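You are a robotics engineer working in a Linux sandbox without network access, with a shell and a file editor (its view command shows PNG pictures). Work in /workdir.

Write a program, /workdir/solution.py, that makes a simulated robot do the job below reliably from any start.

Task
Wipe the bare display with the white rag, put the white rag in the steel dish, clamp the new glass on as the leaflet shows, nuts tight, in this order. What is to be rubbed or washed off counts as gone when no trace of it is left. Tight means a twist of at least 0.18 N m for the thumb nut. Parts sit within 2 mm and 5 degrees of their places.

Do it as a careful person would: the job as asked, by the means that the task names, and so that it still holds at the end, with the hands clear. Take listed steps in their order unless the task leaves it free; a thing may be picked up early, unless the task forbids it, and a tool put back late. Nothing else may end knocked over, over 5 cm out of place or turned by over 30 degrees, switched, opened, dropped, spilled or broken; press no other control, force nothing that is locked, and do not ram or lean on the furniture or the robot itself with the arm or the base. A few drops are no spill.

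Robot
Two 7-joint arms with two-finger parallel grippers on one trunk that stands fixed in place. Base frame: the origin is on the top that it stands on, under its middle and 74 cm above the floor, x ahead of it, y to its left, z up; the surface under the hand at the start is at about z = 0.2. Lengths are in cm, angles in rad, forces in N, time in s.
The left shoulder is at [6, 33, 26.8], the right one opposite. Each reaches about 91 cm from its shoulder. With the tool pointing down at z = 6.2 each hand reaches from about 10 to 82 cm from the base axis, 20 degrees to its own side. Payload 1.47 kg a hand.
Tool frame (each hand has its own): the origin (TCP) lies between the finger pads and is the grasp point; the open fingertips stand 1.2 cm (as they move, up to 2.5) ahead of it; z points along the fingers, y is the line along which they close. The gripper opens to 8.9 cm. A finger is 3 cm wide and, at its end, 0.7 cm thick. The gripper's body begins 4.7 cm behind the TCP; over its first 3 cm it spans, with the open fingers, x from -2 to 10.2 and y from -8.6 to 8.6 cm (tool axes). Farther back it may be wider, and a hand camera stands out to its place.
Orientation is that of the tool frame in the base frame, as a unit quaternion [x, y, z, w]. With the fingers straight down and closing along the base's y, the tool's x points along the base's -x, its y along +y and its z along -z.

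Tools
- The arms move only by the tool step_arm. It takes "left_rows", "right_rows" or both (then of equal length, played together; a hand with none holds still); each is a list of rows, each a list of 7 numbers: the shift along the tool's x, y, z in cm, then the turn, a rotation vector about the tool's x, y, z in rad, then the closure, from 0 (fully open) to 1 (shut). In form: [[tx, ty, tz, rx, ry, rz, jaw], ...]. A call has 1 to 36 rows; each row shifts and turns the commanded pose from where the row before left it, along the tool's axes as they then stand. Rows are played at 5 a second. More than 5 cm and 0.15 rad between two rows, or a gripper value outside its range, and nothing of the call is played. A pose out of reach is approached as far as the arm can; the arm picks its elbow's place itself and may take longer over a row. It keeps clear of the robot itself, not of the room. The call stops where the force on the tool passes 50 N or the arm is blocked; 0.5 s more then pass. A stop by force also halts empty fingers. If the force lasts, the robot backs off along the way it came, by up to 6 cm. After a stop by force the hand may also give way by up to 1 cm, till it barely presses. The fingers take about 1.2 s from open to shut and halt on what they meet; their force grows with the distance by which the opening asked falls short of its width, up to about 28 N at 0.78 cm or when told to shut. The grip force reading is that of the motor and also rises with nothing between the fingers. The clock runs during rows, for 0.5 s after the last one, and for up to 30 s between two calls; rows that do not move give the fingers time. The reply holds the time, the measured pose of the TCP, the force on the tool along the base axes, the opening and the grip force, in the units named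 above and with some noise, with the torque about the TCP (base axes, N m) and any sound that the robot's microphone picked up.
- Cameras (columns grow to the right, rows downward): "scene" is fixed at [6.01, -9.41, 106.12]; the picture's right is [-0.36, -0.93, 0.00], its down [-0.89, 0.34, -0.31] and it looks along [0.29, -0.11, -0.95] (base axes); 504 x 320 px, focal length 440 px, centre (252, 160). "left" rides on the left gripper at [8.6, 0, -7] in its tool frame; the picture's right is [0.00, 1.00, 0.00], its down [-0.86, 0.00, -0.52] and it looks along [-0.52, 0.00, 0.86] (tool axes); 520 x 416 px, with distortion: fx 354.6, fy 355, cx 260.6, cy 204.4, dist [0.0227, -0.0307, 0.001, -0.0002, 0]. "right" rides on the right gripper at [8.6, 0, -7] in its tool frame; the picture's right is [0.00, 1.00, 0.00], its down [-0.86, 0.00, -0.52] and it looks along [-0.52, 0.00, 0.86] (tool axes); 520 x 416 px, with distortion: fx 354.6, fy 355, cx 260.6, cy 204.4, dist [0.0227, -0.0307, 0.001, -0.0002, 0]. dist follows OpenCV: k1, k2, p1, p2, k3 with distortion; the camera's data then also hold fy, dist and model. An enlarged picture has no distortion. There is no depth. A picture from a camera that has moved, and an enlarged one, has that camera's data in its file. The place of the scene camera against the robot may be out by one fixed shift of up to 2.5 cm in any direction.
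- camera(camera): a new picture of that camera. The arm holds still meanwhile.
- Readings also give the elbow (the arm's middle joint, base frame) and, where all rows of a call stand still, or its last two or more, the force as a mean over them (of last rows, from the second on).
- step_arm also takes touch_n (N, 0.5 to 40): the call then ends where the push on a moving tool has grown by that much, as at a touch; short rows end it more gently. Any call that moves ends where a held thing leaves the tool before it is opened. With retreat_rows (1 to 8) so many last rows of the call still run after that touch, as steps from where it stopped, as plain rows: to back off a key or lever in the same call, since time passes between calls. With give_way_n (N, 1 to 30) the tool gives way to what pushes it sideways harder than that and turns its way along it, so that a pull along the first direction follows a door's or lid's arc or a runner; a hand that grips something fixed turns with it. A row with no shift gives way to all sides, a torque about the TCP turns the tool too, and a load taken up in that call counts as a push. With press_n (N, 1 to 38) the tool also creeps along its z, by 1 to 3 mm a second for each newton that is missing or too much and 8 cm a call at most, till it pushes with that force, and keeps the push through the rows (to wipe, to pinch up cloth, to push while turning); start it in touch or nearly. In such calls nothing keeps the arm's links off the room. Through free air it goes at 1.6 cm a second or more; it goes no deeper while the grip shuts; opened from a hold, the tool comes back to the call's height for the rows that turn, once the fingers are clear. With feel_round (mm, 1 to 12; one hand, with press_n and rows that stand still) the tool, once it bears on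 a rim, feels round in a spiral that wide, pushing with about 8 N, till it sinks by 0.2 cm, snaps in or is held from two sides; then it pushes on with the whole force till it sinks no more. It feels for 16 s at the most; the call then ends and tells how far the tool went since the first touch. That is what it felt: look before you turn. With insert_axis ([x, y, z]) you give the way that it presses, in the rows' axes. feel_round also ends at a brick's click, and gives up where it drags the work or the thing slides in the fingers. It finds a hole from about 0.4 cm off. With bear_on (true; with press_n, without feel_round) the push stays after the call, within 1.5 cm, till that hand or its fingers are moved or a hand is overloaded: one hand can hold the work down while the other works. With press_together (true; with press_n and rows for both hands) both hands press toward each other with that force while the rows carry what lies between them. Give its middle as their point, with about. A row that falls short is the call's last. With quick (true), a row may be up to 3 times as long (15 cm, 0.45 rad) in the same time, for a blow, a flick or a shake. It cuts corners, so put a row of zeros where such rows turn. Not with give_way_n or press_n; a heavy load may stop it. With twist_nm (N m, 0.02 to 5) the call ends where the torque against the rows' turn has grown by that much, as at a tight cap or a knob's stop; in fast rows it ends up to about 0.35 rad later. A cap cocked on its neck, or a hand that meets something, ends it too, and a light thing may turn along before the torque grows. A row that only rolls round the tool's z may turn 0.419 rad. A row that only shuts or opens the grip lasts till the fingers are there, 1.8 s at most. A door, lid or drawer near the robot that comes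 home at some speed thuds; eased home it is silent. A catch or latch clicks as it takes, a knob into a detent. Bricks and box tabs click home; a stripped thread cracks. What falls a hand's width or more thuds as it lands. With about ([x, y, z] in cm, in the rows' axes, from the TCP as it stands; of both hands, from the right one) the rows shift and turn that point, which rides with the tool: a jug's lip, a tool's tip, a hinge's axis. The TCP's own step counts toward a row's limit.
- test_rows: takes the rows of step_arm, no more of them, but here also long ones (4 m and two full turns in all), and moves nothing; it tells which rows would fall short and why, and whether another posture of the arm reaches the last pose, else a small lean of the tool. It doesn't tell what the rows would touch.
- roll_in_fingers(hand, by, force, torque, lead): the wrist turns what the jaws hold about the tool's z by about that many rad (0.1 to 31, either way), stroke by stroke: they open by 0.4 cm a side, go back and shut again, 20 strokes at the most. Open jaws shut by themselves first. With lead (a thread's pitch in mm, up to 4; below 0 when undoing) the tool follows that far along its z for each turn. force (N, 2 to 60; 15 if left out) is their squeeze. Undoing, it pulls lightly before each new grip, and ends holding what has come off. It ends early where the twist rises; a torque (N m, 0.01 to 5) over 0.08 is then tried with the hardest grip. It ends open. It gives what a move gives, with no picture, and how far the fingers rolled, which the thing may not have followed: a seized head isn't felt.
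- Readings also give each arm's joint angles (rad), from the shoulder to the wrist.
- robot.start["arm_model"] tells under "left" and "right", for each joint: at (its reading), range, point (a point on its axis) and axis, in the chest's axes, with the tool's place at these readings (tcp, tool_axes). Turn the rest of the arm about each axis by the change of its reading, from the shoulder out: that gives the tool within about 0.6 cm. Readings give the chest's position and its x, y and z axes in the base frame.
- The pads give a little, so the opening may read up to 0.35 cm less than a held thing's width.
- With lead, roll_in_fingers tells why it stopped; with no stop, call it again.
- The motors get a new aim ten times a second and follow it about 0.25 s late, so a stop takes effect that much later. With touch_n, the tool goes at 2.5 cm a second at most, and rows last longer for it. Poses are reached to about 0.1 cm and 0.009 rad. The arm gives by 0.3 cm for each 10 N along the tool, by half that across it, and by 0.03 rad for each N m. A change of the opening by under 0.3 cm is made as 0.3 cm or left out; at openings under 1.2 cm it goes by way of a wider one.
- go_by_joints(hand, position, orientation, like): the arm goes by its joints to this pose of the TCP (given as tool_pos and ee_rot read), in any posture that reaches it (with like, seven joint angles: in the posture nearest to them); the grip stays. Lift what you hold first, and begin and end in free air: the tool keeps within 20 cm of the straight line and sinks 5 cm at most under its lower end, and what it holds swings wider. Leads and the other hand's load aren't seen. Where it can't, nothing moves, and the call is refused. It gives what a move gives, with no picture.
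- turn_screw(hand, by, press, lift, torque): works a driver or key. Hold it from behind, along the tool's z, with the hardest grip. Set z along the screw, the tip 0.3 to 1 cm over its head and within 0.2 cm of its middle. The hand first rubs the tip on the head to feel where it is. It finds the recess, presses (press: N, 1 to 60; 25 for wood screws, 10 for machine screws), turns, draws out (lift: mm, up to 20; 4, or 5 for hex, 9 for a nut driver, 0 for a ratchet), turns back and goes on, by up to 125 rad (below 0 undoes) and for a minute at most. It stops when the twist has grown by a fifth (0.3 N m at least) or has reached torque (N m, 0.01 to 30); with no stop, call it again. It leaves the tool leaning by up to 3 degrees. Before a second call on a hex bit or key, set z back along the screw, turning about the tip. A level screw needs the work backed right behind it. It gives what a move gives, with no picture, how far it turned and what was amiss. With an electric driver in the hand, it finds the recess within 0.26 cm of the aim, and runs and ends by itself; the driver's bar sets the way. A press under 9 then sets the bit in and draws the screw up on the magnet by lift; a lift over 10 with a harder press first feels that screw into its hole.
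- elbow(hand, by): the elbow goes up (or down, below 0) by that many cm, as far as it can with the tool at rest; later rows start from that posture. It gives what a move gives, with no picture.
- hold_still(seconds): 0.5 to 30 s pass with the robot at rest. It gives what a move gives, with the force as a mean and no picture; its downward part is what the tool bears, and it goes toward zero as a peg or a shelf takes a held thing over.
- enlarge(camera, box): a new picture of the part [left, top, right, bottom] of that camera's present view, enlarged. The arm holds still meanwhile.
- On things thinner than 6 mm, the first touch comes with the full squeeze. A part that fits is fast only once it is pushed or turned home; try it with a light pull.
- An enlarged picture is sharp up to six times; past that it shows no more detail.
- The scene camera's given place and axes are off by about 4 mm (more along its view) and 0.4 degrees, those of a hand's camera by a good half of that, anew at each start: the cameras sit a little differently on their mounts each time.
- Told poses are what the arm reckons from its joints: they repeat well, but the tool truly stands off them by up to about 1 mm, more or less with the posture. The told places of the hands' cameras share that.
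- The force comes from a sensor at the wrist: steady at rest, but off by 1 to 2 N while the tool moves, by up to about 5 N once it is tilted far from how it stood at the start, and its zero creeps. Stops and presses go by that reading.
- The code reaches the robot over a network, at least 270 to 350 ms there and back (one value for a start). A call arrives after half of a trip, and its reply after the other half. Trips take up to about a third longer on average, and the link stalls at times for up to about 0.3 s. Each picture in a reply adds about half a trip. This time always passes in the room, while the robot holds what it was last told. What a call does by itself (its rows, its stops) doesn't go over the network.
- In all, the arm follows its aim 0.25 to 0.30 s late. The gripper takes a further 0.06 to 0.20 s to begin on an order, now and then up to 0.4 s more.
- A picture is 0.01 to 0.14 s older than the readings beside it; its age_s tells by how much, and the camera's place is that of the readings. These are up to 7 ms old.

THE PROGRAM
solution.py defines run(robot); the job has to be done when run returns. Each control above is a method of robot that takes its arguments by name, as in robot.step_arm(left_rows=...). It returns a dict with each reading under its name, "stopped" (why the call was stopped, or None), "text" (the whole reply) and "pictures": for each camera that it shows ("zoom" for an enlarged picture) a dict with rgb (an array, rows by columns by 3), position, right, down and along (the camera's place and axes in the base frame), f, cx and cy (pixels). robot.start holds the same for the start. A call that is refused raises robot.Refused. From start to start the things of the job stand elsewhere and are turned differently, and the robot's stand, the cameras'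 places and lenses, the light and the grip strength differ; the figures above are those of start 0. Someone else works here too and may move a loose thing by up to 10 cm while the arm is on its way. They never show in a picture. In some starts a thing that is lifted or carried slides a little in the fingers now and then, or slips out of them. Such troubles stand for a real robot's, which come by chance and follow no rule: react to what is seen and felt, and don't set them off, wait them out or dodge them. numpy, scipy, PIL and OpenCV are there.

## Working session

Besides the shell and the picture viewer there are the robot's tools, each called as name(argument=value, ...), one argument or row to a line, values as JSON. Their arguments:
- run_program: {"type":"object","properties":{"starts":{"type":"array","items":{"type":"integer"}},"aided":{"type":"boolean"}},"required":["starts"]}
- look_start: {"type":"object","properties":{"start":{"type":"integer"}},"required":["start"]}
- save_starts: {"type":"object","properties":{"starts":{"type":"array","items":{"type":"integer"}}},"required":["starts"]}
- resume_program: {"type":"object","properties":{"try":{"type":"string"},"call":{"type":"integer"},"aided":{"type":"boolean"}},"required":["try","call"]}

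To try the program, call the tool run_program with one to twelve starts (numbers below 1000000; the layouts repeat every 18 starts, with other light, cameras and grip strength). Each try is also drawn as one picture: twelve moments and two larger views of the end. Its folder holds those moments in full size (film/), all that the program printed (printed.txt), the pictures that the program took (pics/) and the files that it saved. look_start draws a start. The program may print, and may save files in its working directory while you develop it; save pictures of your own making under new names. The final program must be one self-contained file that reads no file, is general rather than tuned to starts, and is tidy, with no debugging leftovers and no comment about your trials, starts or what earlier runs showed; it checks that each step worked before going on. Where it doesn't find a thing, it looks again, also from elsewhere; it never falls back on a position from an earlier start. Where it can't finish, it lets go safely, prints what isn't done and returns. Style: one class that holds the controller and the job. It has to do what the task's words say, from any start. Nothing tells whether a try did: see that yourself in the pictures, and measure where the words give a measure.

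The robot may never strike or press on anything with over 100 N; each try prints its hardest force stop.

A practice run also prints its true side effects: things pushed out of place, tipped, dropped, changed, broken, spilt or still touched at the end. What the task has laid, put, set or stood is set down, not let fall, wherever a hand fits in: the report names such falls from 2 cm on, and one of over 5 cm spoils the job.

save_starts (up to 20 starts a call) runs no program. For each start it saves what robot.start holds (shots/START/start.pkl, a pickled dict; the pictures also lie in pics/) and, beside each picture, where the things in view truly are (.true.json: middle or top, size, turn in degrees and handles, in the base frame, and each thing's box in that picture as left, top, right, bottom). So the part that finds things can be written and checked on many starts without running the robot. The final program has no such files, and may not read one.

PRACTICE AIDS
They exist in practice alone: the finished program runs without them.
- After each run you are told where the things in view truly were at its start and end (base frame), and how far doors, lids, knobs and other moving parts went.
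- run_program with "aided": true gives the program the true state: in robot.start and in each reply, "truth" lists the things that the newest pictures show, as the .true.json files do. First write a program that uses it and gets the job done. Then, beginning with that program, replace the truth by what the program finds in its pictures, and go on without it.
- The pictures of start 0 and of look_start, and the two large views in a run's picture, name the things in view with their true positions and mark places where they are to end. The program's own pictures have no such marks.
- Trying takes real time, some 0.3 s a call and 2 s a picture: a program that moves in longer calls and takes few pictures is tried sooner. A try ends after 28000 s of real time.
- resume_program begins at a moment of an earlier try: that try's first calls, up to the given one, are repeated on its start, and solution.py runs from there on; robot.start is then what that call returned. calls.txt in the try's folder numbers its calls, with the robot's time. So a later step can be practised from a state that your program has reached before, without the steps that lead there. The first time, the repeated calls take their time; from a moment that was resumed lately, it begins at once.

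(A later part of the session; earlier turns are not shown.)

View /workdir/dev/m.png

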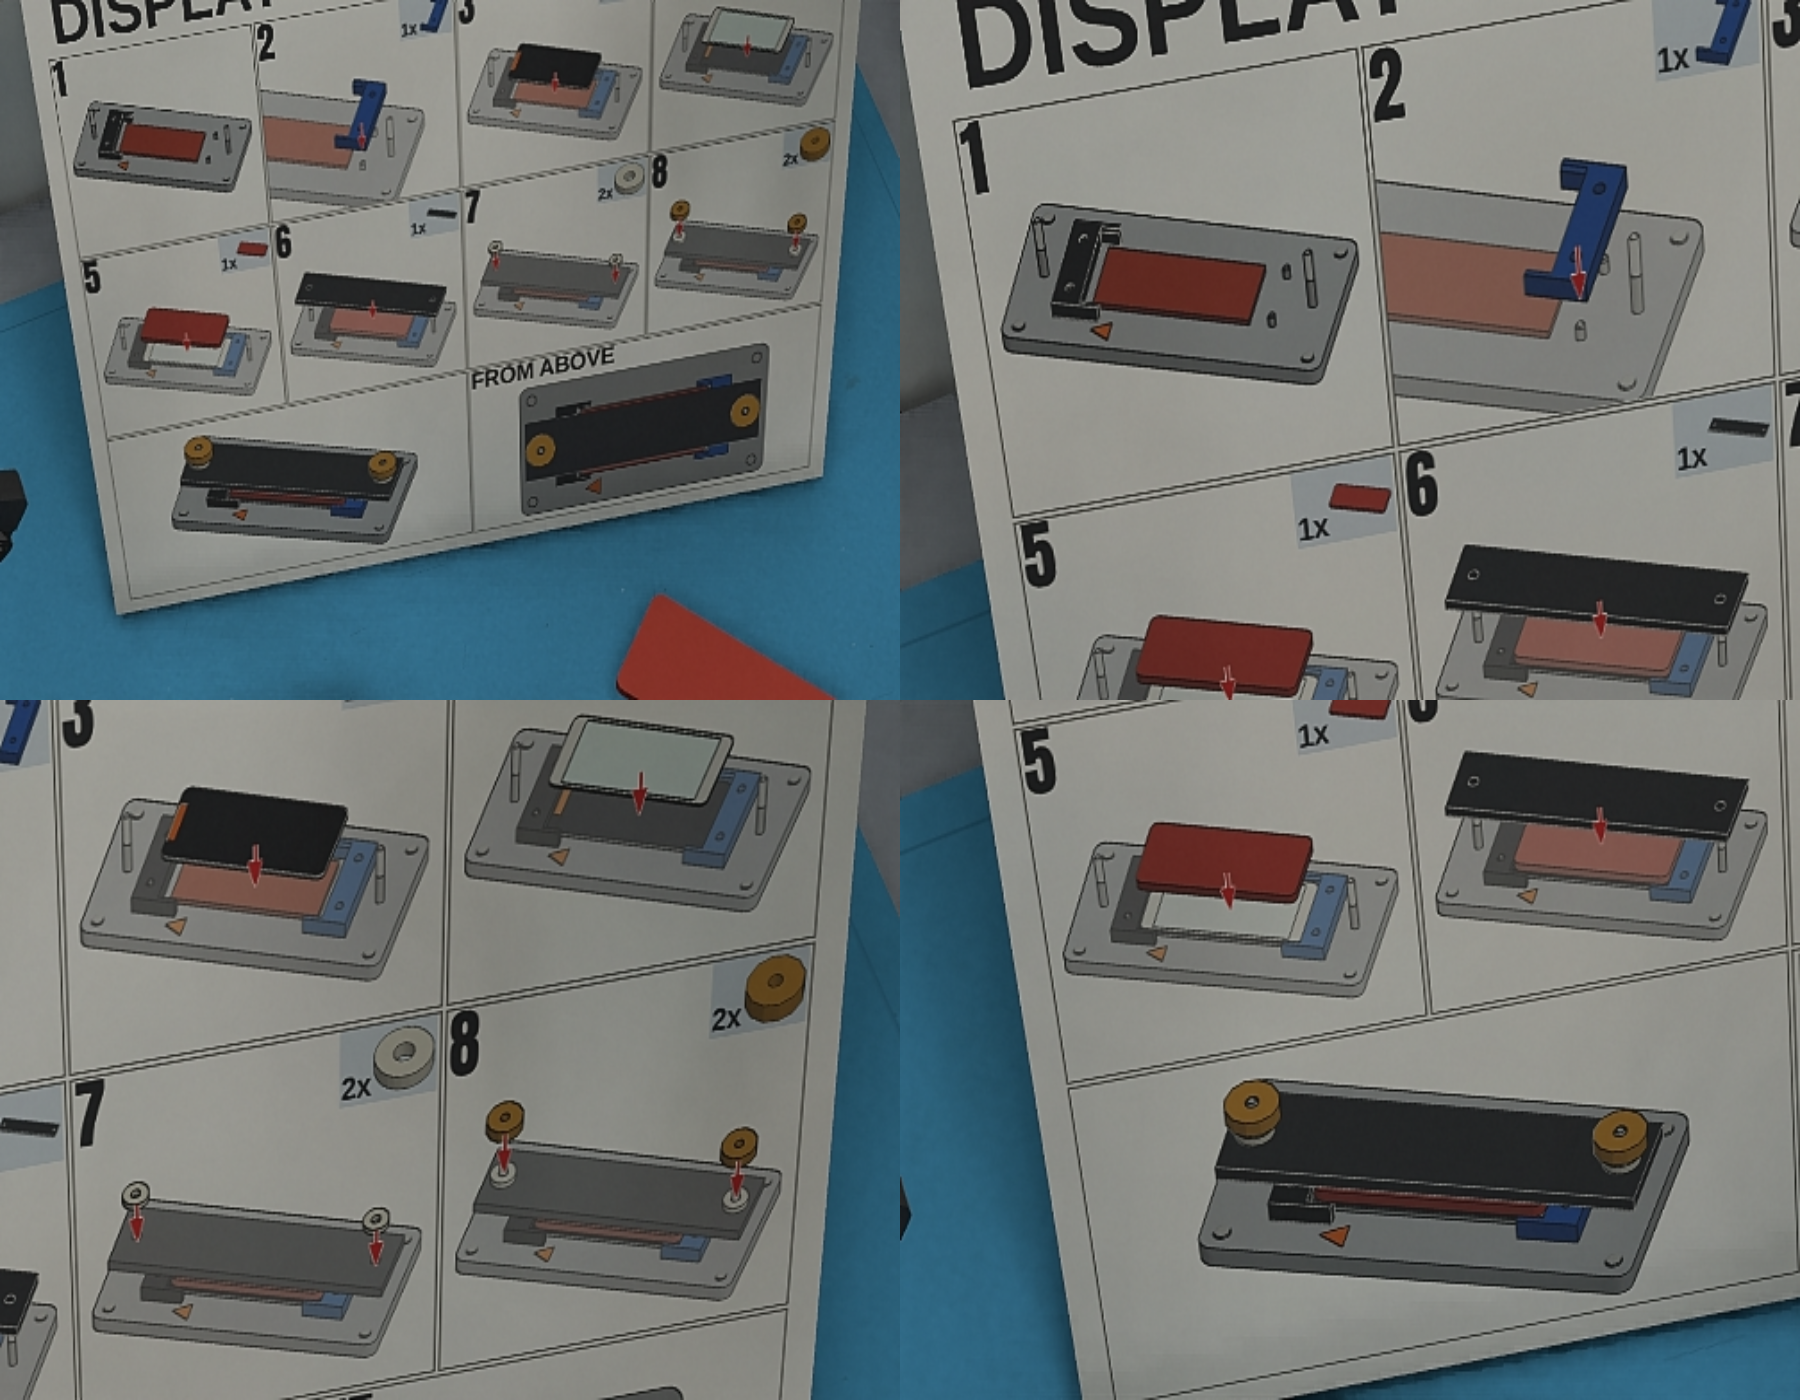

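run_program(
  starts=[548,549,550,551,552,553,554,555,556,557,558,562],
)

```text
start 548: the program ran to its end; ended at 986 s after 298 calls; force stops 0; side effects: none; picture: runs/042_start548/film.png
truly, at the start (base frame, cm): white rag middle [38.9, -26.4, 1.5], its own corners [[40.5, -23.7, 2.2], [41.4, -24.4, 1.6], [41.2, -24.4, 1.0], [39.9, -24.1, 0.5]], 31% lying open; bare display middle [24.1, -0.9, 1.5], turned -14.0 degrees; dish top [42.5, -8.4, 0.6], turned -179.0 degrees; end guide middle [44.4, -33.3, 0.8], turned 25.0 degrees; cover glass middle [26.8, 9.8, 1.4], turned -14.0 degrees; silicone pad middle [40.2, -44.1, 0.6], turned -22.0 degrees; pressure plate middle [19.6, -54.9, 0.6], turned -121.0 degrees; nylon washer middle [38.1, -60.6, 0.5], turned 148.0 degrees; thumb nut middle [20.1, -14.7, 0.9], turned 90.0 degrees; thumb nut middle [40.5, 4.5, 0.9], turned 125.0 degrees; steel dish middle [42.5, -8.4, 1.3], turned -179.0 degrees; glass rest middle [25.6, 4.9, 0.8], turned -104.0 degrees; leaflet middle [64.2, -18.1, 13.5], turned -98.0 degrees
truly, at the end (base frame, cm): white rag middle [44.4, -8.2, 1.4], its own corners [[48.1, -11.1, 1.7], [47.2, -11.0, 2.9], [40.1, -9.9, 1.7], [40.8, -10.1, 1.0]], 53% lying open; bare display middle [28.0, -20.0, 2.0], turned -90.0 degrees; dish top [42.5, -8.4, 0.6], turned -179.0 degrees; end guide middle [28.0, -26.5, 2.0], turned -89.0 degrees; silicone pad middle [28.0, -20.0, 2.6], turned -90.0 degrees; pressure plate middle [28.0, -20.0, 3.4], turned -90.0 degrees; thumb nut middle [28.0, -29.6, 5.0], turned -170.0 degrees; thumb nut middle [28.0, -10.4, 4.9], turned -56.0 degrees; stock carton middle [65.1, 31.4, 7.5], turned 3.0 degrees; stock carton middle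 [65.3, 31.7, 4.5], turned 0.0 degrees
Mishap: the washer slipped out of the fingers.
The job is done.

start 549: the program ran to its end; ended at 875 s after 291 calls; force stops 0; side effects: none; picture: runs/042_start549/film.png
truly, at the start (base frame, cm): white rag middle [38.9, -31.4, 1.5], its own corners [[40.5, -28.7, 2.2], [41.4, -29.4, 1.6], [41.2, -29.4, 1.0], [39.9, -29.1, 0.5]], 31% lying open; bare display middle [23.6, -3.2, 1.5], turned 10.0 degrees; dish top [39.6, -18.7, 0.6], turned -80.0 degrees; end guide middle [42.3, -67.3, 0.8], turned 36.0 degrees; cover glass middle [21.6, 7.6, 1.4], turned 10.0 degrees; silicone pad middle [39.8, -43.8, 0.6], turned -94.0 degrees; pressure plate middle [28.7, -59.0, 0.6], turned 88.0 degrees; nylon washer middle [20.2, -32.6, 0.5], turned -132.0 degrees; nylon washer middle [53.3, -44.5, 0.5], turned -148.0 degrees; thumb nut middle [34.4, -3.4, 0.9], turned 92.0 degrees; thumb nut middle [38.9, -5.5, 0.9], turned -86.0 degrees; glass rest middle [22.5, 2.7, 0.8], turned -80.0 degrees; steel dish middle [39.6, -18.7, 1.3], turned -80.0 degrees; leaflet middle [63.9, -17.6, 13.5], turned -96.0 degrees
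truly, at the end (base frame, cm): white rag middle [40.0, -18.5, 2.0], its own corners [[37.0, -18.6, 3.0], [37.1, -17.3, 2.0], [37.2, -17.0, 1.1], [37.8, -17.9, 0.9]], 31% lying open; bare display middle [28.0, -25.0, 2.0], turned -90.0 degrees; dish top [39.6, -18.7, 0.6], turned -80.0 degrees; end guide middle [28.0, -31.5, 2.0], turned -90.0 degrees; cover glass middle [28.0, -25.0, 2.2], turned 90.0 degrees; silicone pad middle [28.1, -25.1, 2.6], turned -90.0 degrees; pressure plate middle [28.0, -25.0, 3.3], turned 90.0 degrees; thumb nut middle [28.0, -15.4, 4.9], turned -114.0 degrees; thumb nut middle [28.0, -34.6, 5.0], turned 3.0 degrees
Mishap: the display slipped out of the fingers.
The job is done.

start 550: the program ran to its end; ended at 988 s after 318 calls; force stops 0; side effects: none; picture: runs/042_start550/film.png
truly, at the start (base frame, cm): white rag middle [38.9, -26.3, 1.5], its own corners [[40.6, -23.7, 2.2], [41.4, -24.4, 1.6], [41.2, -24.4, 1.0], [39.9, -24.1, 0.5]], 31% lying open; bare display middle [27.9, 0.8, 1.5], turned 24.0 degrees; dish top [41.5, -14.8, 0.6], turned -90.0 degrees; end guide middle [41.0, -42.4, 0.8], turned -4.0 degrees; cover glass middle [23.4, 10.8, 1.4], turned 24.0 degrees; silicone pad middle [32.8, -41.3, 0.6], turned -96.0 degrees; pressure plate middle [22.6, -53.2, 0.6], turned 103.0 degrees; nylon washer middle [49.6, -32.9, 0.5], turned -119.0 degrees; nylon washer middle [31.8, -57.8, 0.5], turned -159.0 degrees; thumb nut middle [43.4, 9.8, 0.9], turned -111.0 degrees; thumb nut middle [40.5, -2.2, 0.9], turned 111.0 degrees; steel dish middle [41.5, -14.8, 1.3], turned -90.0 degrees; glass rest middle [25.5, 6.3, 0.8], turned -66.0 degrees; leaflet middle [65.1, -22.6, 13.5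], turned -93.0 degrees
truly, at the end (base frame, cm): white rag middle [41.9, -14.3, 1.4], its own corners [[45.9, -11.7, 1.3], [45.2, -12.2, 1.8], [40.8, -16.4, 1.3], [43.3, -18.8, 1.2]], 56% lying open; dish top [41.5, -14.8, 0.6], turned -90.0 degrees; end guide middle [28.0, -26.5, 2.0], turned -90.0 degrees; silicone pad middle [28.0, -20.0, 2.6], turned -90.0 degrees; pressure plate middle [27.9, -19.9, 3.4], turned 90.0 degrees; nylon washer middle [27.9, -10.3, 4.0], turned -162.0 degrees; thumb nut middle [28.0, -10.4, 4.9], turned -106.0 degrees; thumb nut middle [28.0, -29.6, 5.0], turned -82.0 degrees; stock carton middle [65.1, 31.4, 7.5], turned 3.0 degrees; stock carton middle [65.3, 31.7, 4.5], turned 0.0 degrees
Mishap: the fingers did not close on the end guide.
The job is done.

start 551: the program ran to its end; ended at 915 s after 289 calls; force stops 0; side effects: none; picture: runs/042_start551/film.png
truly, at the start (base frame, cm): white rag middle [38.9, -26.4, 1.5], its own corners [[40.5, -23.7, 2.2], [41.4, -24.4, 1.6], [41.2, -24.4, 1.0], [39.9, -24.1, 0.5]], 31% lying open; bare display middle [20.2, 2.6, 1.5], turned -13.0 degrees; dish top [41.5, -14.8, 0.6], turned -90.0 degrees; end guide middle [35.1, -59.5, 0.8], turned -66.0 degrees; cover glass middle [22.6, 13.3, 1.4], turned -13.0 degrees; silicone pad middle [45.2, -41.7, 0.6], turned 129.0 degrees; pressure plate middle [19.5, -58.3, 0.6], turned 133.0 degrees; nylon washer middle [48.1, -56.0, 0.5], turned 157.0 degrees; thumb nut middle [36.7, 17.1, 0.9], turned 102.0 degrees; thumb nut middle [22.1, -6.9, 0.9], turned -56.0 degrees; steel dish middle [41.5, -14.8, 1.3], turned -90.0 degrees; leaflet middle [64.3, -27.4, 13.5], turned -88.0 degrees; glass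 rest middle [21.5, 8.5, 0.8], turned -103.0 degrees
truly, at the end (base frame, cm): white rag middle [41.4, -12.7, 1.5], its own corners [[44.7, -9.5, 2.0], [44.1, -10.6, 3.5], [42.6, -17.0, 1.5], [43.2, -16.5, 1.0]], 53% lying open; dish top [41.5, -14.8, 0.6], turned -90.0 degrees; end guide middle [28.0, -26.6, 2.0], turned -90.0 degrees; cover glass middle [28.0, -20.0, 2.2], turned -90.0 degrees; silicone pad middle [28.1, -20.1, 2.6], turned 90.0 degrees; pressure plate middle [27.9, -20.1, 3.3], turned 90.0 degrees; nylon washer middle [27.9, -10.4, 4.0], turned 112.0 degrees; thumb nut middle [28.0, -10.4, 4.9], turned 108.0 degrees
The job is done.

start 552: the program ran to its end; ended at 912 s after 292 calls; force stops 0; side effects: none; picture: runs/042_start552/film.png
truly, at the start (base frame, cm): white rag middle [38.9, -21.3, 1.5], its own corners [[40.6, -18.7, 2.2], [41.4, -19.4, 1.6], [41.2, -19.4, 1.0], [39.9, -19.1, 0.5]], 31% lying open; bare display middle [24.4, 1.8, 1.5], turned 17.0 degrees; dish top [41.5, -9.8, 0.6], turned -90.0 degrees; end guide middle [47.1, -45.8, 0.8], turned 50.0 degrees; cover glass middle [21.3, 12.3, 1.4], turned 17.0 degrees; silicone pad middle [35.6, -36.0, 0.6], turned -113.0 degrees; pressure plate middle [24.7, -41.1, 0.6], turned -86.0 degrees; nylon washer middle [45.4, -21.3, 0.5], turned 80.0 degrees; nylon washer middle [39.3, -26.1, 0.5], turned -143.0 degrees; thumb nut middle [19.3, -18.8, 0.8], turned 79.0 degrees; thumb nut middle [45.1, 1.0, 0.9], turned -46.0 degrees; leaflet middle [63.0, -8.0, 13.5], turned -80.0 degrees; steel dish middle [41.5, -9.8, 1.3], turned -90.0 degrees; glass rest middle [22.7, 7.5, 0.8], turned -73.0 degrees; stock carton middle [65.1, 36.4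, 7.5], turned 3.0 degrees
truly, at the end (base frame, cm): white rag middle [40.8, -10.5, 1.3], its own corners [[43.3, -6.6, 1.7], [42.7, -7.1, 2.8], [43.0, -14.1, 1.7], [43.4, -14.1, 1.0]], 53% lying open; bare display middle [28.0, -15.1, 2.0], turned -90.0 degrees; dish top [41.5, -9.8, 0.6], turned -90.0 degrees; end guide middle [28.0, -21.6, 2.0], turned -90.0 degrees; cover glass middle [28.0, -15.1, 2.2], turned 90.0 degrees; silicone pad middle [28.0, -15.0, 2.6], turned -90.0 degrees; pressure plate middle [28.0, -15.0, 3.3], turned -90.0 degrees; thumb nut middle [28.0, -24.6, 4.9], turned -153.0 degrees; thumb nut middle [28.0, -5.4, 4.9], turned 159.0 degrees; stock carton middle [65.1, 36.4, 7.5], turned 3.0 degrees; stock carton middle [65.3, 36.7, 4.5], turned 0.0 degrees; stock carton middle [65.5, 37.0, 1.5], turned -2.0 degrees
Mishap: the nut hangs askew in the fingers.
The job is done.

start 553: the program ran to its end; ended at 951 s after 307 calls; force stops 0; side effects: none; picture: runs/042_start553/film.png
truly, at the start (base frame, cm): white rag middle [33.9, -26.4, 1.5], its own corners [[35.5, -23.7, 2.2], [36.4, -24.4, 1.6], [36.2, -24.4, 1.0], [34.9, -24.1, 0.5]], 31% lying open; bare display middle [17.8, 0.0, 1.5], turned 12.0 degrees; dish top [36.5, -14.8, 0.6], turned -90.0 degrees; end guide middle [36.7, -34.2, 0.8], turned 88.0 degrees; cover glass middle [15.5, 10.7, 1.4], turned 12.0 degrees; silicone pad middle [37.4, -56.5, 0.6], turned 94.0 degrees; pressure plate middle [17.2, -48.2, 0.6], turned -100.0 degrees; nylon washer middle [26.2, -54.5, 0.5], turned -86.0 degrees; nylon washer middle [31.4, -45.3, 0.5], turned -173.0 degrees; thumb nut middle [34.7, 22.3, 0.9], turned -3.0 degrees; thumb nut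 middle [14.7, -17.3, 0.9], turned -105.0 degrees; steel dish middle [36.5, -14.8, 1.3], turned -90.0 degrees; glass rest middle [16.5, 5.8, 0.8], turned -78.0 degrees; leaflet middle [55.9, -32.8, 13.5], turned -92.0 degrees
truly, at the end (base frame, cm): white rag middle [36.6, -12.6, 1.5], its own corners [[40.2, -9.5, 2.0], [39.7, -10.5, 3.0], [37.2, -17.1, 1.5], [38.0, -16.4, 1.1]], 53% lying open; dish top [36.5, -14.8, 0.6], turned -90.0 degrees; end guide middle [23.0, -26.6, 2.0], turned -90.0 degrees; silicone pad middle [23.0, -20.0, 2.6], turned 90.0 degrees; pressure plate middle [23.0, -20.0, 3.3], turned -90.0 degrees; nylon washer middle [23.1, -10.4, 4.0], turned -158.0 degrees; thumb nut middle [23.0, -10.4, 4.9], turned 29.0 degrees; thumb nut middle [23.0, -29.6, 4.9], turned 29.0 degrees; stock carton middle [60.1, 31.4, 7.5], turned 3.0 degrees; stock carton middle [60.3, 31.7, 4.5], turned 0.0 degrees; stock carton middle [60.5, 32.0, 1.5], turned -2.0 degrees
Mishap: the nut hangs askew in the fingers.
The job is done.

start 554: the program ran to its end; ended at 1130 s after 395 calls; force stops 0; side effects: none; picture: runs/042_start554/film.png
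truly, at the start (base frame, cm): white rag middle [33.9, -21.3, 1.5], its own corners [[35.6, -18.7, 2.2], [36.4, -19.4, 1.6], [36.2, -19.4, 1.0], [34.9, -19.1, 0.5]], 31% lying open; bare display middle [28.3, 7.0, 1.5], turned 31.0 degrees; dish top [36.1, -10.9, 0.6], turned -18.0 degrees; end guide middle [39.8, -43.7, 0.8], turned -175.0 degrees; cover glass middle [22.6, 16.4, 1.4], turned 31.0 degrees; silicone pad middle [27.3, -40.3, 0.6], turned -94.0 degrees; pressure plate middle [18.0, -47.7, 0.6], turned -87.0 degrees; nylon washer middle [17.0, -2.6, 0.5], turned -121.0 degrees; nylon washer middle [38.3, -53.1, 0.5], turned -129.0 degrees; thumb nut middle [14.8, -15.5, 0.9], turned -29.0 degrees; thumb nut middle [44.6, 6.3, 0.9], turned -127.0 degrees; steel dish middle [36.1, -10.9, 1.3], turned -18.0 degrees; leaflet middle [59.5, -13.7, 13.5], turned -93.0 degrees; glass rest middle [25.2, 12.1, 0.8], turned -59.0 degrees
truly, at the end (base frame, cm): white rag middle [36.8, -11.6, 1.3], its own corners [[34.7, -7.4, 1.4], [34.9, -8.0, 2.1], [41.0, -11.7, 1.6], [41.3, -11.2, 1.0]], 56% lying open; dish top [36.1, -10.9, 0.6], turned -18.0 degrees; end guide middle [23.0, -21.6, 2.0], turned -90.0 degrees; silicone pad middle [23.0, -15.0, 2.6], turned -90.0 degrees; pressure plate middle [23.0, -15.0, 3.3], turned -90.0 degrees; nylon washer middle [23.0, -5.4, 4.0], turned -157.0 degrees; thumb nut middle [23.0, -24.6, 4.9], turned -170.0 degrees; thumb nut middle [23.0, -5.4, 4.9], turned 78.0 degrees; stock carton middle [60.1, 36.4, 7.5], turned 3.0 degrees; stock carton middle [60.3, 36.7, 4.5], turned 0.0 degrees; stock carton middle [60.5, 37.0, 1.5], turned -2.0 degrees; glass rest middle [25.2, 12.1, 0.8], turned -59.0 degrees
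Mishap: the display slipped out of the fingers.
Mishap: the glass does not sit in its place.
Mishap: the fingers did not close on the nut.
The job is done.

start 555: the program ran to its end; ended at 985 s after 338 calls; force stops 0; side effects: none; picture: runs/042_start555/film.png
truly, at the start (base frame, cm): white rag middle [38.9, -26.4, 1.5], its own corners [[40.5, -23.7, 2.2], [41.4, -24.4, 1.6], [41.2, -24.4, 1.0], [39.9, -24.1, 0.5]], 31% lying open; bare display middle [26.7, -0.6, 1.5], turned -13.0 degrees; dish top [41.5, -14.8, 0.6], turned -90.0 degrees; end guide middle [46.0, -61.6, 0.8], turned -14.0 degrees; cover glass middle [29.3, 10.1, 1.4], turned -13.0 degrees; silicone pad middle [41.4, -42.4, 0.6], turned 31.0 degrees; pressure plate middle [23.0, -48.8, 0.6], turned -118.0 degrees; nylon washer middle [40.6, -31.7, 0.5], turned 1.0 degrees; nylon washer middle [27.6, -63.5, 0.4], turned 55.0 degrees; thumb nut middle [47.6, -2.9, 0.9], turned 118.0 degrees; thumb nut middle [53.4, 0.3, 0.9], turned 134.0 degrees; steel dish middle [41.5, -14.8, 1.3], turned -90.0 degrees; leaflet middle [62.5, -25.6, 13.5], turned -94.0 degrees; glass rest middle [28.1, 5.2, 0.8], turned -103.0 degrees; stock carton middle [65.1, 31.4, 7.5], turned 3.0 degrees
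truly, at the end (base frame, cm): white rag middle [41.3, -15.1, 1.3], its own corners [[44.5, -11.7, 1.6], [43.8, -11.8, 2.3], [42.9, -18.9, 1.7], [43.4, -19.2, 1.1]], 55% lying open; dish top [41.5, -14.8, 0.6], turned -90.0 degrees; end guide middle [28.0, -26.6, 2.0], turned -90.0 degrees; silicone pad middle [28.0, -20.0, 2.6], turned 90.0 degrees; pressure plate middle [28.0, -20.0, 3.3], turned -90.0 degrees; nylon washer middle [28.0, -10.3, 4.0], turned 1.0 degrees; thumb nut middle [28.0, -10.4, 4.9], turned 22.0 degrees
Mishap: the display slipped out of the fingers.
Mishap: the fingers met something at the pad.
Mishap: the washer hangs askew in the fingers.
Mishap: the nut could not be turned: it turns too hard, or the strokes slip, at about 0.22 N m.
The job is done.

start 556: the program ran to its end; ended at 879 s after 281 calls; force stops 0; side effects: none; picture: runs/042_start556/film.png
truly, at the start (base frame, cm): white rag middle [38.9, -21.3, 1.5], its own corners [[40.6, -18.7, 2.2], [41.4, -19.4, 1.6], [41.2, -19.4, 1.0], [39.9, -19.1, 0.5]], 31% lying open; bare display middle [19.6, 3.1, 1.4], turned 3.0 degrees; dish top [41.5, -9.8, 0.6], turned -90.0 degrees; end guide middle [29.0, -53.7, 0.8], turned 104.0 degrees; cover glass middle [19.1, 14.1, 1.3], turned 3.0 degrees; silicone pad middle [29.6, -42.3, 0.6], turned -101.0 degrees; pressure plate middle [20.1, -42.8, 0.6], turned -85.0 degrees; nylon washer middle [32.0, 6.2, 0.5], turned 7.0 degrees; nylon washer middle [38.4, -31.4, 0.5], turned 49.0 degrees; thumb nut middle [50.7, 5.0, 0.9], turned -113.0 degrees; thumb nut middle [35.0, 13.0, 0.9], turned -165.0 degrees; steel dish middle [41.5, -9.8, 1.3], turned -90.0 degrees; leaflet middle [62.7, -26.5,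 13.5], turned -104.0 degrees; stock carton middle [65.1, 36.4, 7.5], turned 3.0 degrees; stock carton middle [65.3, 36.7, 4.5], turned 0.0 degrees; stock carton middle [65.5, 37.0, 1.5], turned -2.0 degrees
truly, at the end (base frame, cm): white rag middle [42.2, -8.6, 1.4], its own corners [[45.9, -6.7, 2.3], [45.7, -6.8, 2.9], [42.1, -13.0, 1.8], [42.5, -12.8, 1.2]], 54% lying open; dish top [41.5, -9.8, 0.6], turned -90.0 degrees; end guide middle [28.0, -21.6, 2.0], turned -90.0 degrees; cover glass middle [28.0, -15.1, 2.2], turned 90.0 degrees; silicone pad middle [28.1, -15.1, 2.6], turned -90.0 degrees; pressure plate middle [28.0, -15.1, 3.3], turned -90.0 degrees; nylon washer middle [28.0, -5.4, 4.0], turned -54.0 degrees; thumb nut middle [28.0, -24.6, 4.9], turned 57.0 degrees; thumb nut middle [28.0, -5.4, 4.9], turned 36.0 degrees; stock carton middle [65.1, 36.4, 7.5], turned 3.0 degrees; stock carton middle [65.3, 36.7, 4.5], turned 0.0 degrees; stock carton middle [65.5, 37.0, 1.5], turned -2.0 degrees
The job is done.

start 557: the program ran to its end; ended at 1581 s after 621 calls; force stops 0; side effects: none; picture: runs/042_start557/film.png
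truly, at the start (base frame, cm): white rag middle [38.9, -31.4, 1.5], its own corners [[40.5, -28.7, 2.2], [41.4, -29.4, 1.6], [41.2, -29.4, 1.0], [39.9, -29.1, 0.5]], 31% lying open; bare display middle [19.5, -3.3, 1.5], turned -31.0 degrees; dish top [41.5, -19.8, 0.6], turned -90.0 degrees; end guide middle [41.9, -43.8, 0.8], turned -18.0 degrees; cover glass middle [25.1, 6.1, 1.4], turned -31.0 degrees; silicone pad middle [33.0, -43.2, 0.6], turned -86.0 degrees; pressure plate middle [19.4, -61.4, 0.6], turned 166.0 degrees; nylon washer middle [50.3, -60.1, 0.5], turned 61.0 degrees; nylon washer middle [40.2, -60.0, 0.5], turned 155.0 degrees; thumb nut middle [30.2, 15.9, 0.9], turned 10.0 degrees; thumb nut middle [31.8, -12.1, 0.9], turned 9.0 degrees; steel dish middle [41.5, -19.8, 1.3], turned -90.0 degrees; glass rest middle [22.6, 1.8, 0.8], turned -121.0 degrees; leaflet middle [58.9, -28.2, 13.5], turned -87.0 degrees
truly, at the end (base frame, cm): white rag middle [42.1, -22.0, 1.5], its own corners [[39.0, -25.2, 1.4], [39.0, -25.1, 2.3], [40.1, -17.9, 2.0], [41.1, -18.0, 1.1]], 51% lying open; bare display middle [28.0, -25.0, 1.9], turned -90.0 degrees; dish top [41.5, -19.8, 0.6], turned -90.0 degrees; end guide middle [28.0, -31.6, 2.0], turned -89.0 degrees; cover glass middle [27.1, -22.1, 2.5], turned -82.0 degrees; silicone pad middle [27.9, -25.2, 3.0], turned -88.0 degrees; pressure plate middle [28.0, -25.1, 3.7], turned 90.0 degrees; nylon washer middle [28.0, -34.7, 4.2], turned 165.0 degrees; nylon washer middle [27.9, -15.5, 4.6], turned 68.0 degrees; thumb nut middle [30.2, 15.9, 0.9], turned 10.0 degrees; thumb nut middle [31.8, -12.1, 0.9], turned 9.0 degrees
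Mishap: the pad does not go into its place.
Mishap: the pad does not go into its place.
Mishap: the pad slipped out of the fingers.
Mishap: the pad does not go into its place.
Mishap: the pressure plate does not sit in its place.
Mishap: the pressure plate does not sit in its place.
Mishap: the pressure plate does not sit in its place.
Mishap: the washer does not go into its place.
Mishap: the washer does not sit in its place.
Mishap: the washer does not sit in its place.
Mishap: the washer does not sit in its place.
Mishap: the washer does not sit in its place.
Mishap: the washer does not sit in its place.
Mishap: the washer does not sit in its place.
Mishap: the washer does not sit in its place.
Not done: placing a washer, and all that follows.

start 558: the program ran to its end; ended at 852 s after 276 calls; force stops 0; side effects: none; picture: runs/042_start558/film.png
truly, at the start (base frame, cm): white rag middle [38.9, -31.3, 1.5], its own corners [[40.6, -28.7, 2.2], [41.4, -29.4, 1.6], [41.2, -29.4, 1.0], [39.9, -29.1, 0.5]], 31% lying open; bare display middle [25.2, -6.4, 1.5], turned -3.0 degrees; dish top [41.5, -19.8, 0.6], turned -90.0 degrees; end guide middle [29.3, -68.9, 0.7], turned 98.0 degrees; cover glass middle [25.8, 4.6, 1.4], turned -3.0 degrees; silicone pad middle [39.5, -45.8, 0.6], turned 40.0 degrees; pressure plate middle [19.2, -51.3, 0.6], turned 13.0 degrees; nylon washer middle [39.6, -36.8, 0.5], turned -12.0 degrees; nylon washer middle [34.6, -54.9, 0.5], turned 113.0 degrees; thumb nut middle [47.2, -4.2, 0.9], turned 62.0 degrees; thumb nut middle [42.7, 9.1, 0.9], turned -75.0 degrees; steel dish middle [41.5, -19.8, 1.3], turned -90.0 degrees; glass rest middle [25.6, -0.4, 0.8], turned -93.0 degrees; leaflet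 middle [61.4, -36.8, 13.5], turned -101.0 degrees; stock carton middle [65.1, 26.4, 7.5], turned 3.0 degrees; stock carton middle [65.3, 26.7, 4.5], turned 0.0 degrees
truly, at the end (base frame, cm): white rag middle [42.2, -20.2, 1.6], its own corners [[41.5, -24.4, 1.0], [39.9, -24.1, 1.1], [38.5, -17.9, 2.1], [40.2, -16.8, 1.0]], 53% lying open; bare display middle [28.0, -25.1, 2.0], turned -90.0 degrees; dish top [41.5, -19.8, 0.6], turned -90.0 degrees; end guide middle [28.0, -31.6, 2.0], turned -90.0 degrees; silicone pad middle [28.0, -25.1, 2.6], turned 90.0 degrees; pressure plate middle [27.9, -25.1, 3.3], turned 90.0 degrees; thumb nut middle [28.0, -34.6, 5.0], turned -161.0 degrees; thumb nut middle [28.0, -15.4, 4.9], turned 89.0 degrees
The job is done.

start 562: the program ran to its end; ended at 903 s after 280 calls; force stops 0; side effects: none; picture: runs/042_start562/film.png
truly, at the start (base frame, cm): white rag middle [38.9, -31.4, 1.5], its own corners [[40.5, -28.7, 2.2], [41.4, -29.4, 1.6], [41.2, -29.4, 1.0], [39.9, -29.1, 0.5]], 31% lying open; bare display middle [20.9, -7.6, 1.5], turned -4.0 degrees; dish top [41.5, -19.8, 0.6], turned -90.0 degrees; end guide middle [42.7, -59.5, 0.8], turned -178.0 degrees; cover glass middle [21.8, 3.4, 1.4], turned -4.0 degrees; silicone pad middle [40.4, -43.2, 0.6], turned 169.0 degrees; pressure plate middle [20.1, -56.4, 0.6], turned 10.0 degrees; nylon washer middle [26.3, -67.7, 0.5], turned -171.0 degrees; nylon washer middle [45.2, -67.3, 0.5], turned 40.0 degrees; thumb nut middle [19.1, -19.7, 0.7], turned 140.0 degrees; thumb nut middle [41.8, 7.6, 0.9], turned 42.0 degrees; leaflet middle [62.8, -18.5, 13.5], turned -90.0 degrees; steel dish middle [41.5, -19.8,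 1.3], turned -90.0 degrees; glass rest middle [21.4, -1.6, 0.8], turned -94.0 degrees; stock carton middle [65.1, 26.4, 7.5], turned 3.0 degrees; stock carton middle [65.3, 26.7, 4.5], turned 0.0 degrees
truly, at the end (base frame, cm): white rag middle [40.5, -20.6, 2.0], its own corners [[37.7, -20.1, 2.6], [37.6, -17.9, 1.7], [38.1, -17.5, 0.9], [39.7, -23.3, 0.9]], 39% lying open; bare display middle [28.0, -25.1, 2.0], turned -90.0 degrees; dish top [41.5, -19.8, 0.6], turned -90.0 degrees; end guide middle [28.0, -31.6, 2.0], turned -90.0 degrees; silicone pad middle [28.1, -24.9, 2.6], turned 90.0 degrees; pressure plate middle [28.0, -25.0, 3.4], turned 90.0 degrees; thumb nut middle [28.0, -34.6, 5.0], turned -91.0 degrees; thumb nut middle [28.0, -15.4, 4.9], turned 177.0 degrees
The job is done.
```

```bash
cd /workdir; ls runs/042_start557/pics/*.png | sed 's/.*\///;s/.png//' | tr '\n' ' '; echo; awk '{printf "%s:%s:%s ", $1,$2,substr($4,1,4)}' runs/042_start557/calls.txt | cut -c1000-5500; ls runs/042_start557/film
```

```text
000_left 000_right 000_scene 004_left 006_left 016_right 018_right 021_right 023_right 026_right 028_right 036_left 039_left 042_left 049_right 058_right 060_right 071_right 073_right 084_right 086_right 096_right 098_right 101_right 108_right 111_right 118_right 121_right 127_right 131_right 137_right 141_right 146_right 149_right 156_right 159_right 167_right 170_right 177_right 180_right 187_right 194_right 208_right 215_right 218_right 225_right 232_right 246_right 252_right 258_right 260_right 263_right 270_right 273_right 279_right 286_right 300_right 306_right 310_right 316_right 320_right 327_right 331_right 338_right 340_right 342_right 345_right 351_right 354_right 361_right 364_right 370_right 374_right 380_right 383_right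 389_right 396_right 403_right 407_right 410_right 416_right 420_right 426_right 431_right 439_right 444_right 449_right 453_right 460_right 464_right 471_right 477_right 491_right 498_right 501_right 507_right 514_right 517_right 519_right 522_right 528_right 531_right 537_right 541_right 543_right 546_right 552_right 555_right 561_right 568_right 574_right 577_right 583_right 586_right 593_right 596_right 602_right 609_right 611_right 614_right 620_right 624_right 630_right 633_right 635_right 638_right 644_right 647_right 653_right 657_right 659_right 662_right 668_right 671_right 677_right 
76:188.5:came 77:192.0:go_b 78:192.3:came 79:194.0:go_b 80:199.4:step 81:201.3:step 82:202.8:step 83:204.0:step 84:204.4:came 85:206.2:step 86:208.2:go_b 87:208.5:came 88:209.9:step 89:212.7:step 90:215.6:step 91:217.8:step 92:219.5:step 93:219.9:came 94:222.9:go_b 95:225.8:step 96:226.1:came 97:227.6:step 98:230.5:step 99:231.8:step 100:233.5:step 101:233.8:came 102:235.5:step 103:239.9:go_b 104:240.2:came 105:241.6:step 106:244.5:step 107:246.6:step 108:248.1:step 109:249.7:step 110:250.1:came 111:252.2:go_b 112:255.1:step 113:255.4:came 114:256.8:step 115:259.3:step 116:260.8:step 117:262.2:step 118:262.6:came 119:264.5:step 120:266.8:go_b 121:267.1:came 122:268.5:step 123:271.5:step 124:273.4:step 125:275.5:step 126:277.1:step 127:277.5:came 128:280.1:go_b 129:282.9:step 130:283.3:came 131:284.9:step 132:286.7:step 133:304.2:step 134:306.5:step 135:308.0:step 136:308.4:came 137:309.6:step 138:312.0:go_b 139:312.3:came 140:313.7:step 141:316.8:step 142:319.3:step 143:321.3:step 144:323.0:step 145:323.3:came 146:326.0:go_b 147:328.7:step 148:329.0:came 149:330.5:step 150:332.2:step 151:349.8:step 152:350.9:step 153:352.0:step 154:352.3:came 155:353.8:step 156:355.6:step 157:373.1:step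 158:374.1:step 159:375.2:step 160:375.5:came 161:376.9:step 162:378.6:step 163:396.1:step 164:397.1:step 165:398.6:step 166:402.2:go_b 167:405.5:step 168:409.0:step 169:410.5:step 170:412.2:step 171:413.9:step 172:415.0:go_b 173:415.3:came 174:416.7:step 175:419.7:step 176:422.2:step 177:424.3:step 178:425.9:step 179:426.3:came 180:428.9:go_b 181:431.5:step 182:431.9:came 183:433.3:step 184:435.0:step 185:452.5:step 186:453.6:step 187:454.8:step 188:455.2:came 189:456.6:step 190:458.3:step 191:475.8:step 192:476.9:step 193:478.0:step 194:478.3:came 195:479.8:step 196:481.4:step 197:498.9:step 198:500.0:step 199:501.5:step 200:505.1:go_b 201:508.4:step 202:512.1:step 203:513.5:step 204:515.2:step 205:516.9:step 206:518.0:go_b 207:518.3:came 208:519.7:step 209:522.8:step 210:525.2:step 211:527.3:step 212:529.0:step 213:529.3:came 214:531.9:go_b 215:532.7:step 216:537.3:go_b 217:539.2:step 218:539.5:came 219:544.5:go_b 220:544.9:came 221:548.9:step 222:550.3:go_b 223:550.6:came 224:551.9:step 225:554.0:step 226:556.5:step 227:558.5:step 228:560.0:step 229:560.3:came 230:561.8:go_b 231:564.5:step 232:564.8:came 233:566.3:step 234:568.1:step 235:585.6:step 236:586.7:step 237:587.8:step 238:588.1:came 239:589.6:step 240:591.3:step 241:608.8:step 242:609.9:step 243:611.0:step 244:611.3:came 245:612.8:step 246:614.4:step 247:631.9:step 248:633.0:step 249:634.5:step 250:638.1:go_b 251:641.4:step 252:644.9:step 253:646.2:step 254:647.9:step 255:649.6:step 256:650.7:go_b 257:651.0:came 258:652.4:step 259:655.5:step 260:658.0:step 261:660.4:step 262:662.1:step 263:662.4:came 264:665.0:go_b 265:667.7:step 266:668.1:came 267:669.7:step 268:671.5:step 269:689.0:step 270:690.9:step 271:692.4:step 272:692.7:came 273:694.0:step 274:696.2:go_b 275:698.4:go_b 276:698.7:came 277:700.0:step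 278:703.1:step 279:705.6:step 280:707.3:step 281:709.0:step 282:709.3:came 283:712.5:go_b 284:715.1:go_b 285:716.5:step 286:716.9:came 287:718.4:step 288:722.7:step 289:740.4:step 290:741.9:step 291:743.3:step 292:743.7:came 293:745.4:go_b 294:745.7:came 295:751.1:go_b 296:751.4:came 297:758.1:step 298:763.1:go_b 299:763.5:came 300:764.8:step 301:766.6:step 302:769.1:step 303:770.8:step 304:772.3:step 305:772.6:came 306:774.2:go_b 307:775.7:step 308:776.0:came 309:777.7:step 310:781.8:step 311:799.3:step 312:801.2:step 313:802.7:step 314:803.0:came 315:805.1:go_b 316:806.8:step 317:807.2:came 318:809.8:go_b 319:811.9:go_b 320:814.3:go_b 321:816.4:go_b 322:820.3:go_b 323:820.6:came 324:827.2:step 325:830.6:go_b 326:831.0:came 327:832.3:step 328:834.2:step 329:836.6:step 330:838.3:step 331:839.8:step 332:840.1:came 333:841.8:go_b 334:843.3:step 335:843.6:came 336:845.2:step 337:847.0:step 338:860.3:step 339:861.6:step 340:862.6:step 341:863.0:came 342:864.5:step 343:867.9:step 344:875.8:step 345:877.3:step 346:878.6:step 347:878.9:came 348:881.2:go_b 349:883.3:go_b 350:885.7:go_b 351:887.8:go_b 352:892.0:go_b 353:893.7:step 354:894.0:came 355:895.5:go_b 356:900.6:go_b 357:901.9:go_b 358:902.2:came 359:909.1:step 360:911.1:go_b 361:911.4:came 362:912.7:step 363:914.6:step 364:917.0:step 365:918.7:step 366:920.2:step 367:920.5:came 368:922.1:go_b 369:923.6:step 370:924.0:came 371:925.5:step 372:929.8:step 373:947.3:step 374:948.8:step 375:950.2:step 376:950.5:came 377:952.4:
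00_0s.png
01_53s.png
02_102s.png
03_155s.png
04_228s.png
05_321s.png
06_532s.png
07_740s.png
08_922s.png
09_1087s.png
10_1361s.png
11_1581s.png
```

```bash
cd /workdir; cat > dev/pp.py <<'E'
import cv2,sys,glob,numpy as np
run=sys.argv[1]; cols=int(sys.argv[2]); ims=[]
for n in sys.argv[3:]:
    f=glob.glob(f'/workdir/runs/{run}/pics/{int(n):03d}_*.png')[0]; im=np.clip(cv2.imread(f)*1.3,0,255).astype(np.uint8)
    cv2.putText(im,n,(5,25),0,0.9,(0,255,255),2); ims.append(im)
while len(ims)%cols: ims.append(ims[0]*0)
cv2.imwrite('/workdir/dev/m.png',np.vstack([np.hstack(ims[i:i+cols]) for i in range(0,len(ims),cols)]))
E
python3 dev/pp.py 042_start557 4 141 146 149 156 159 167 170 177 180 187 194 208
```

```text
(no output)
```

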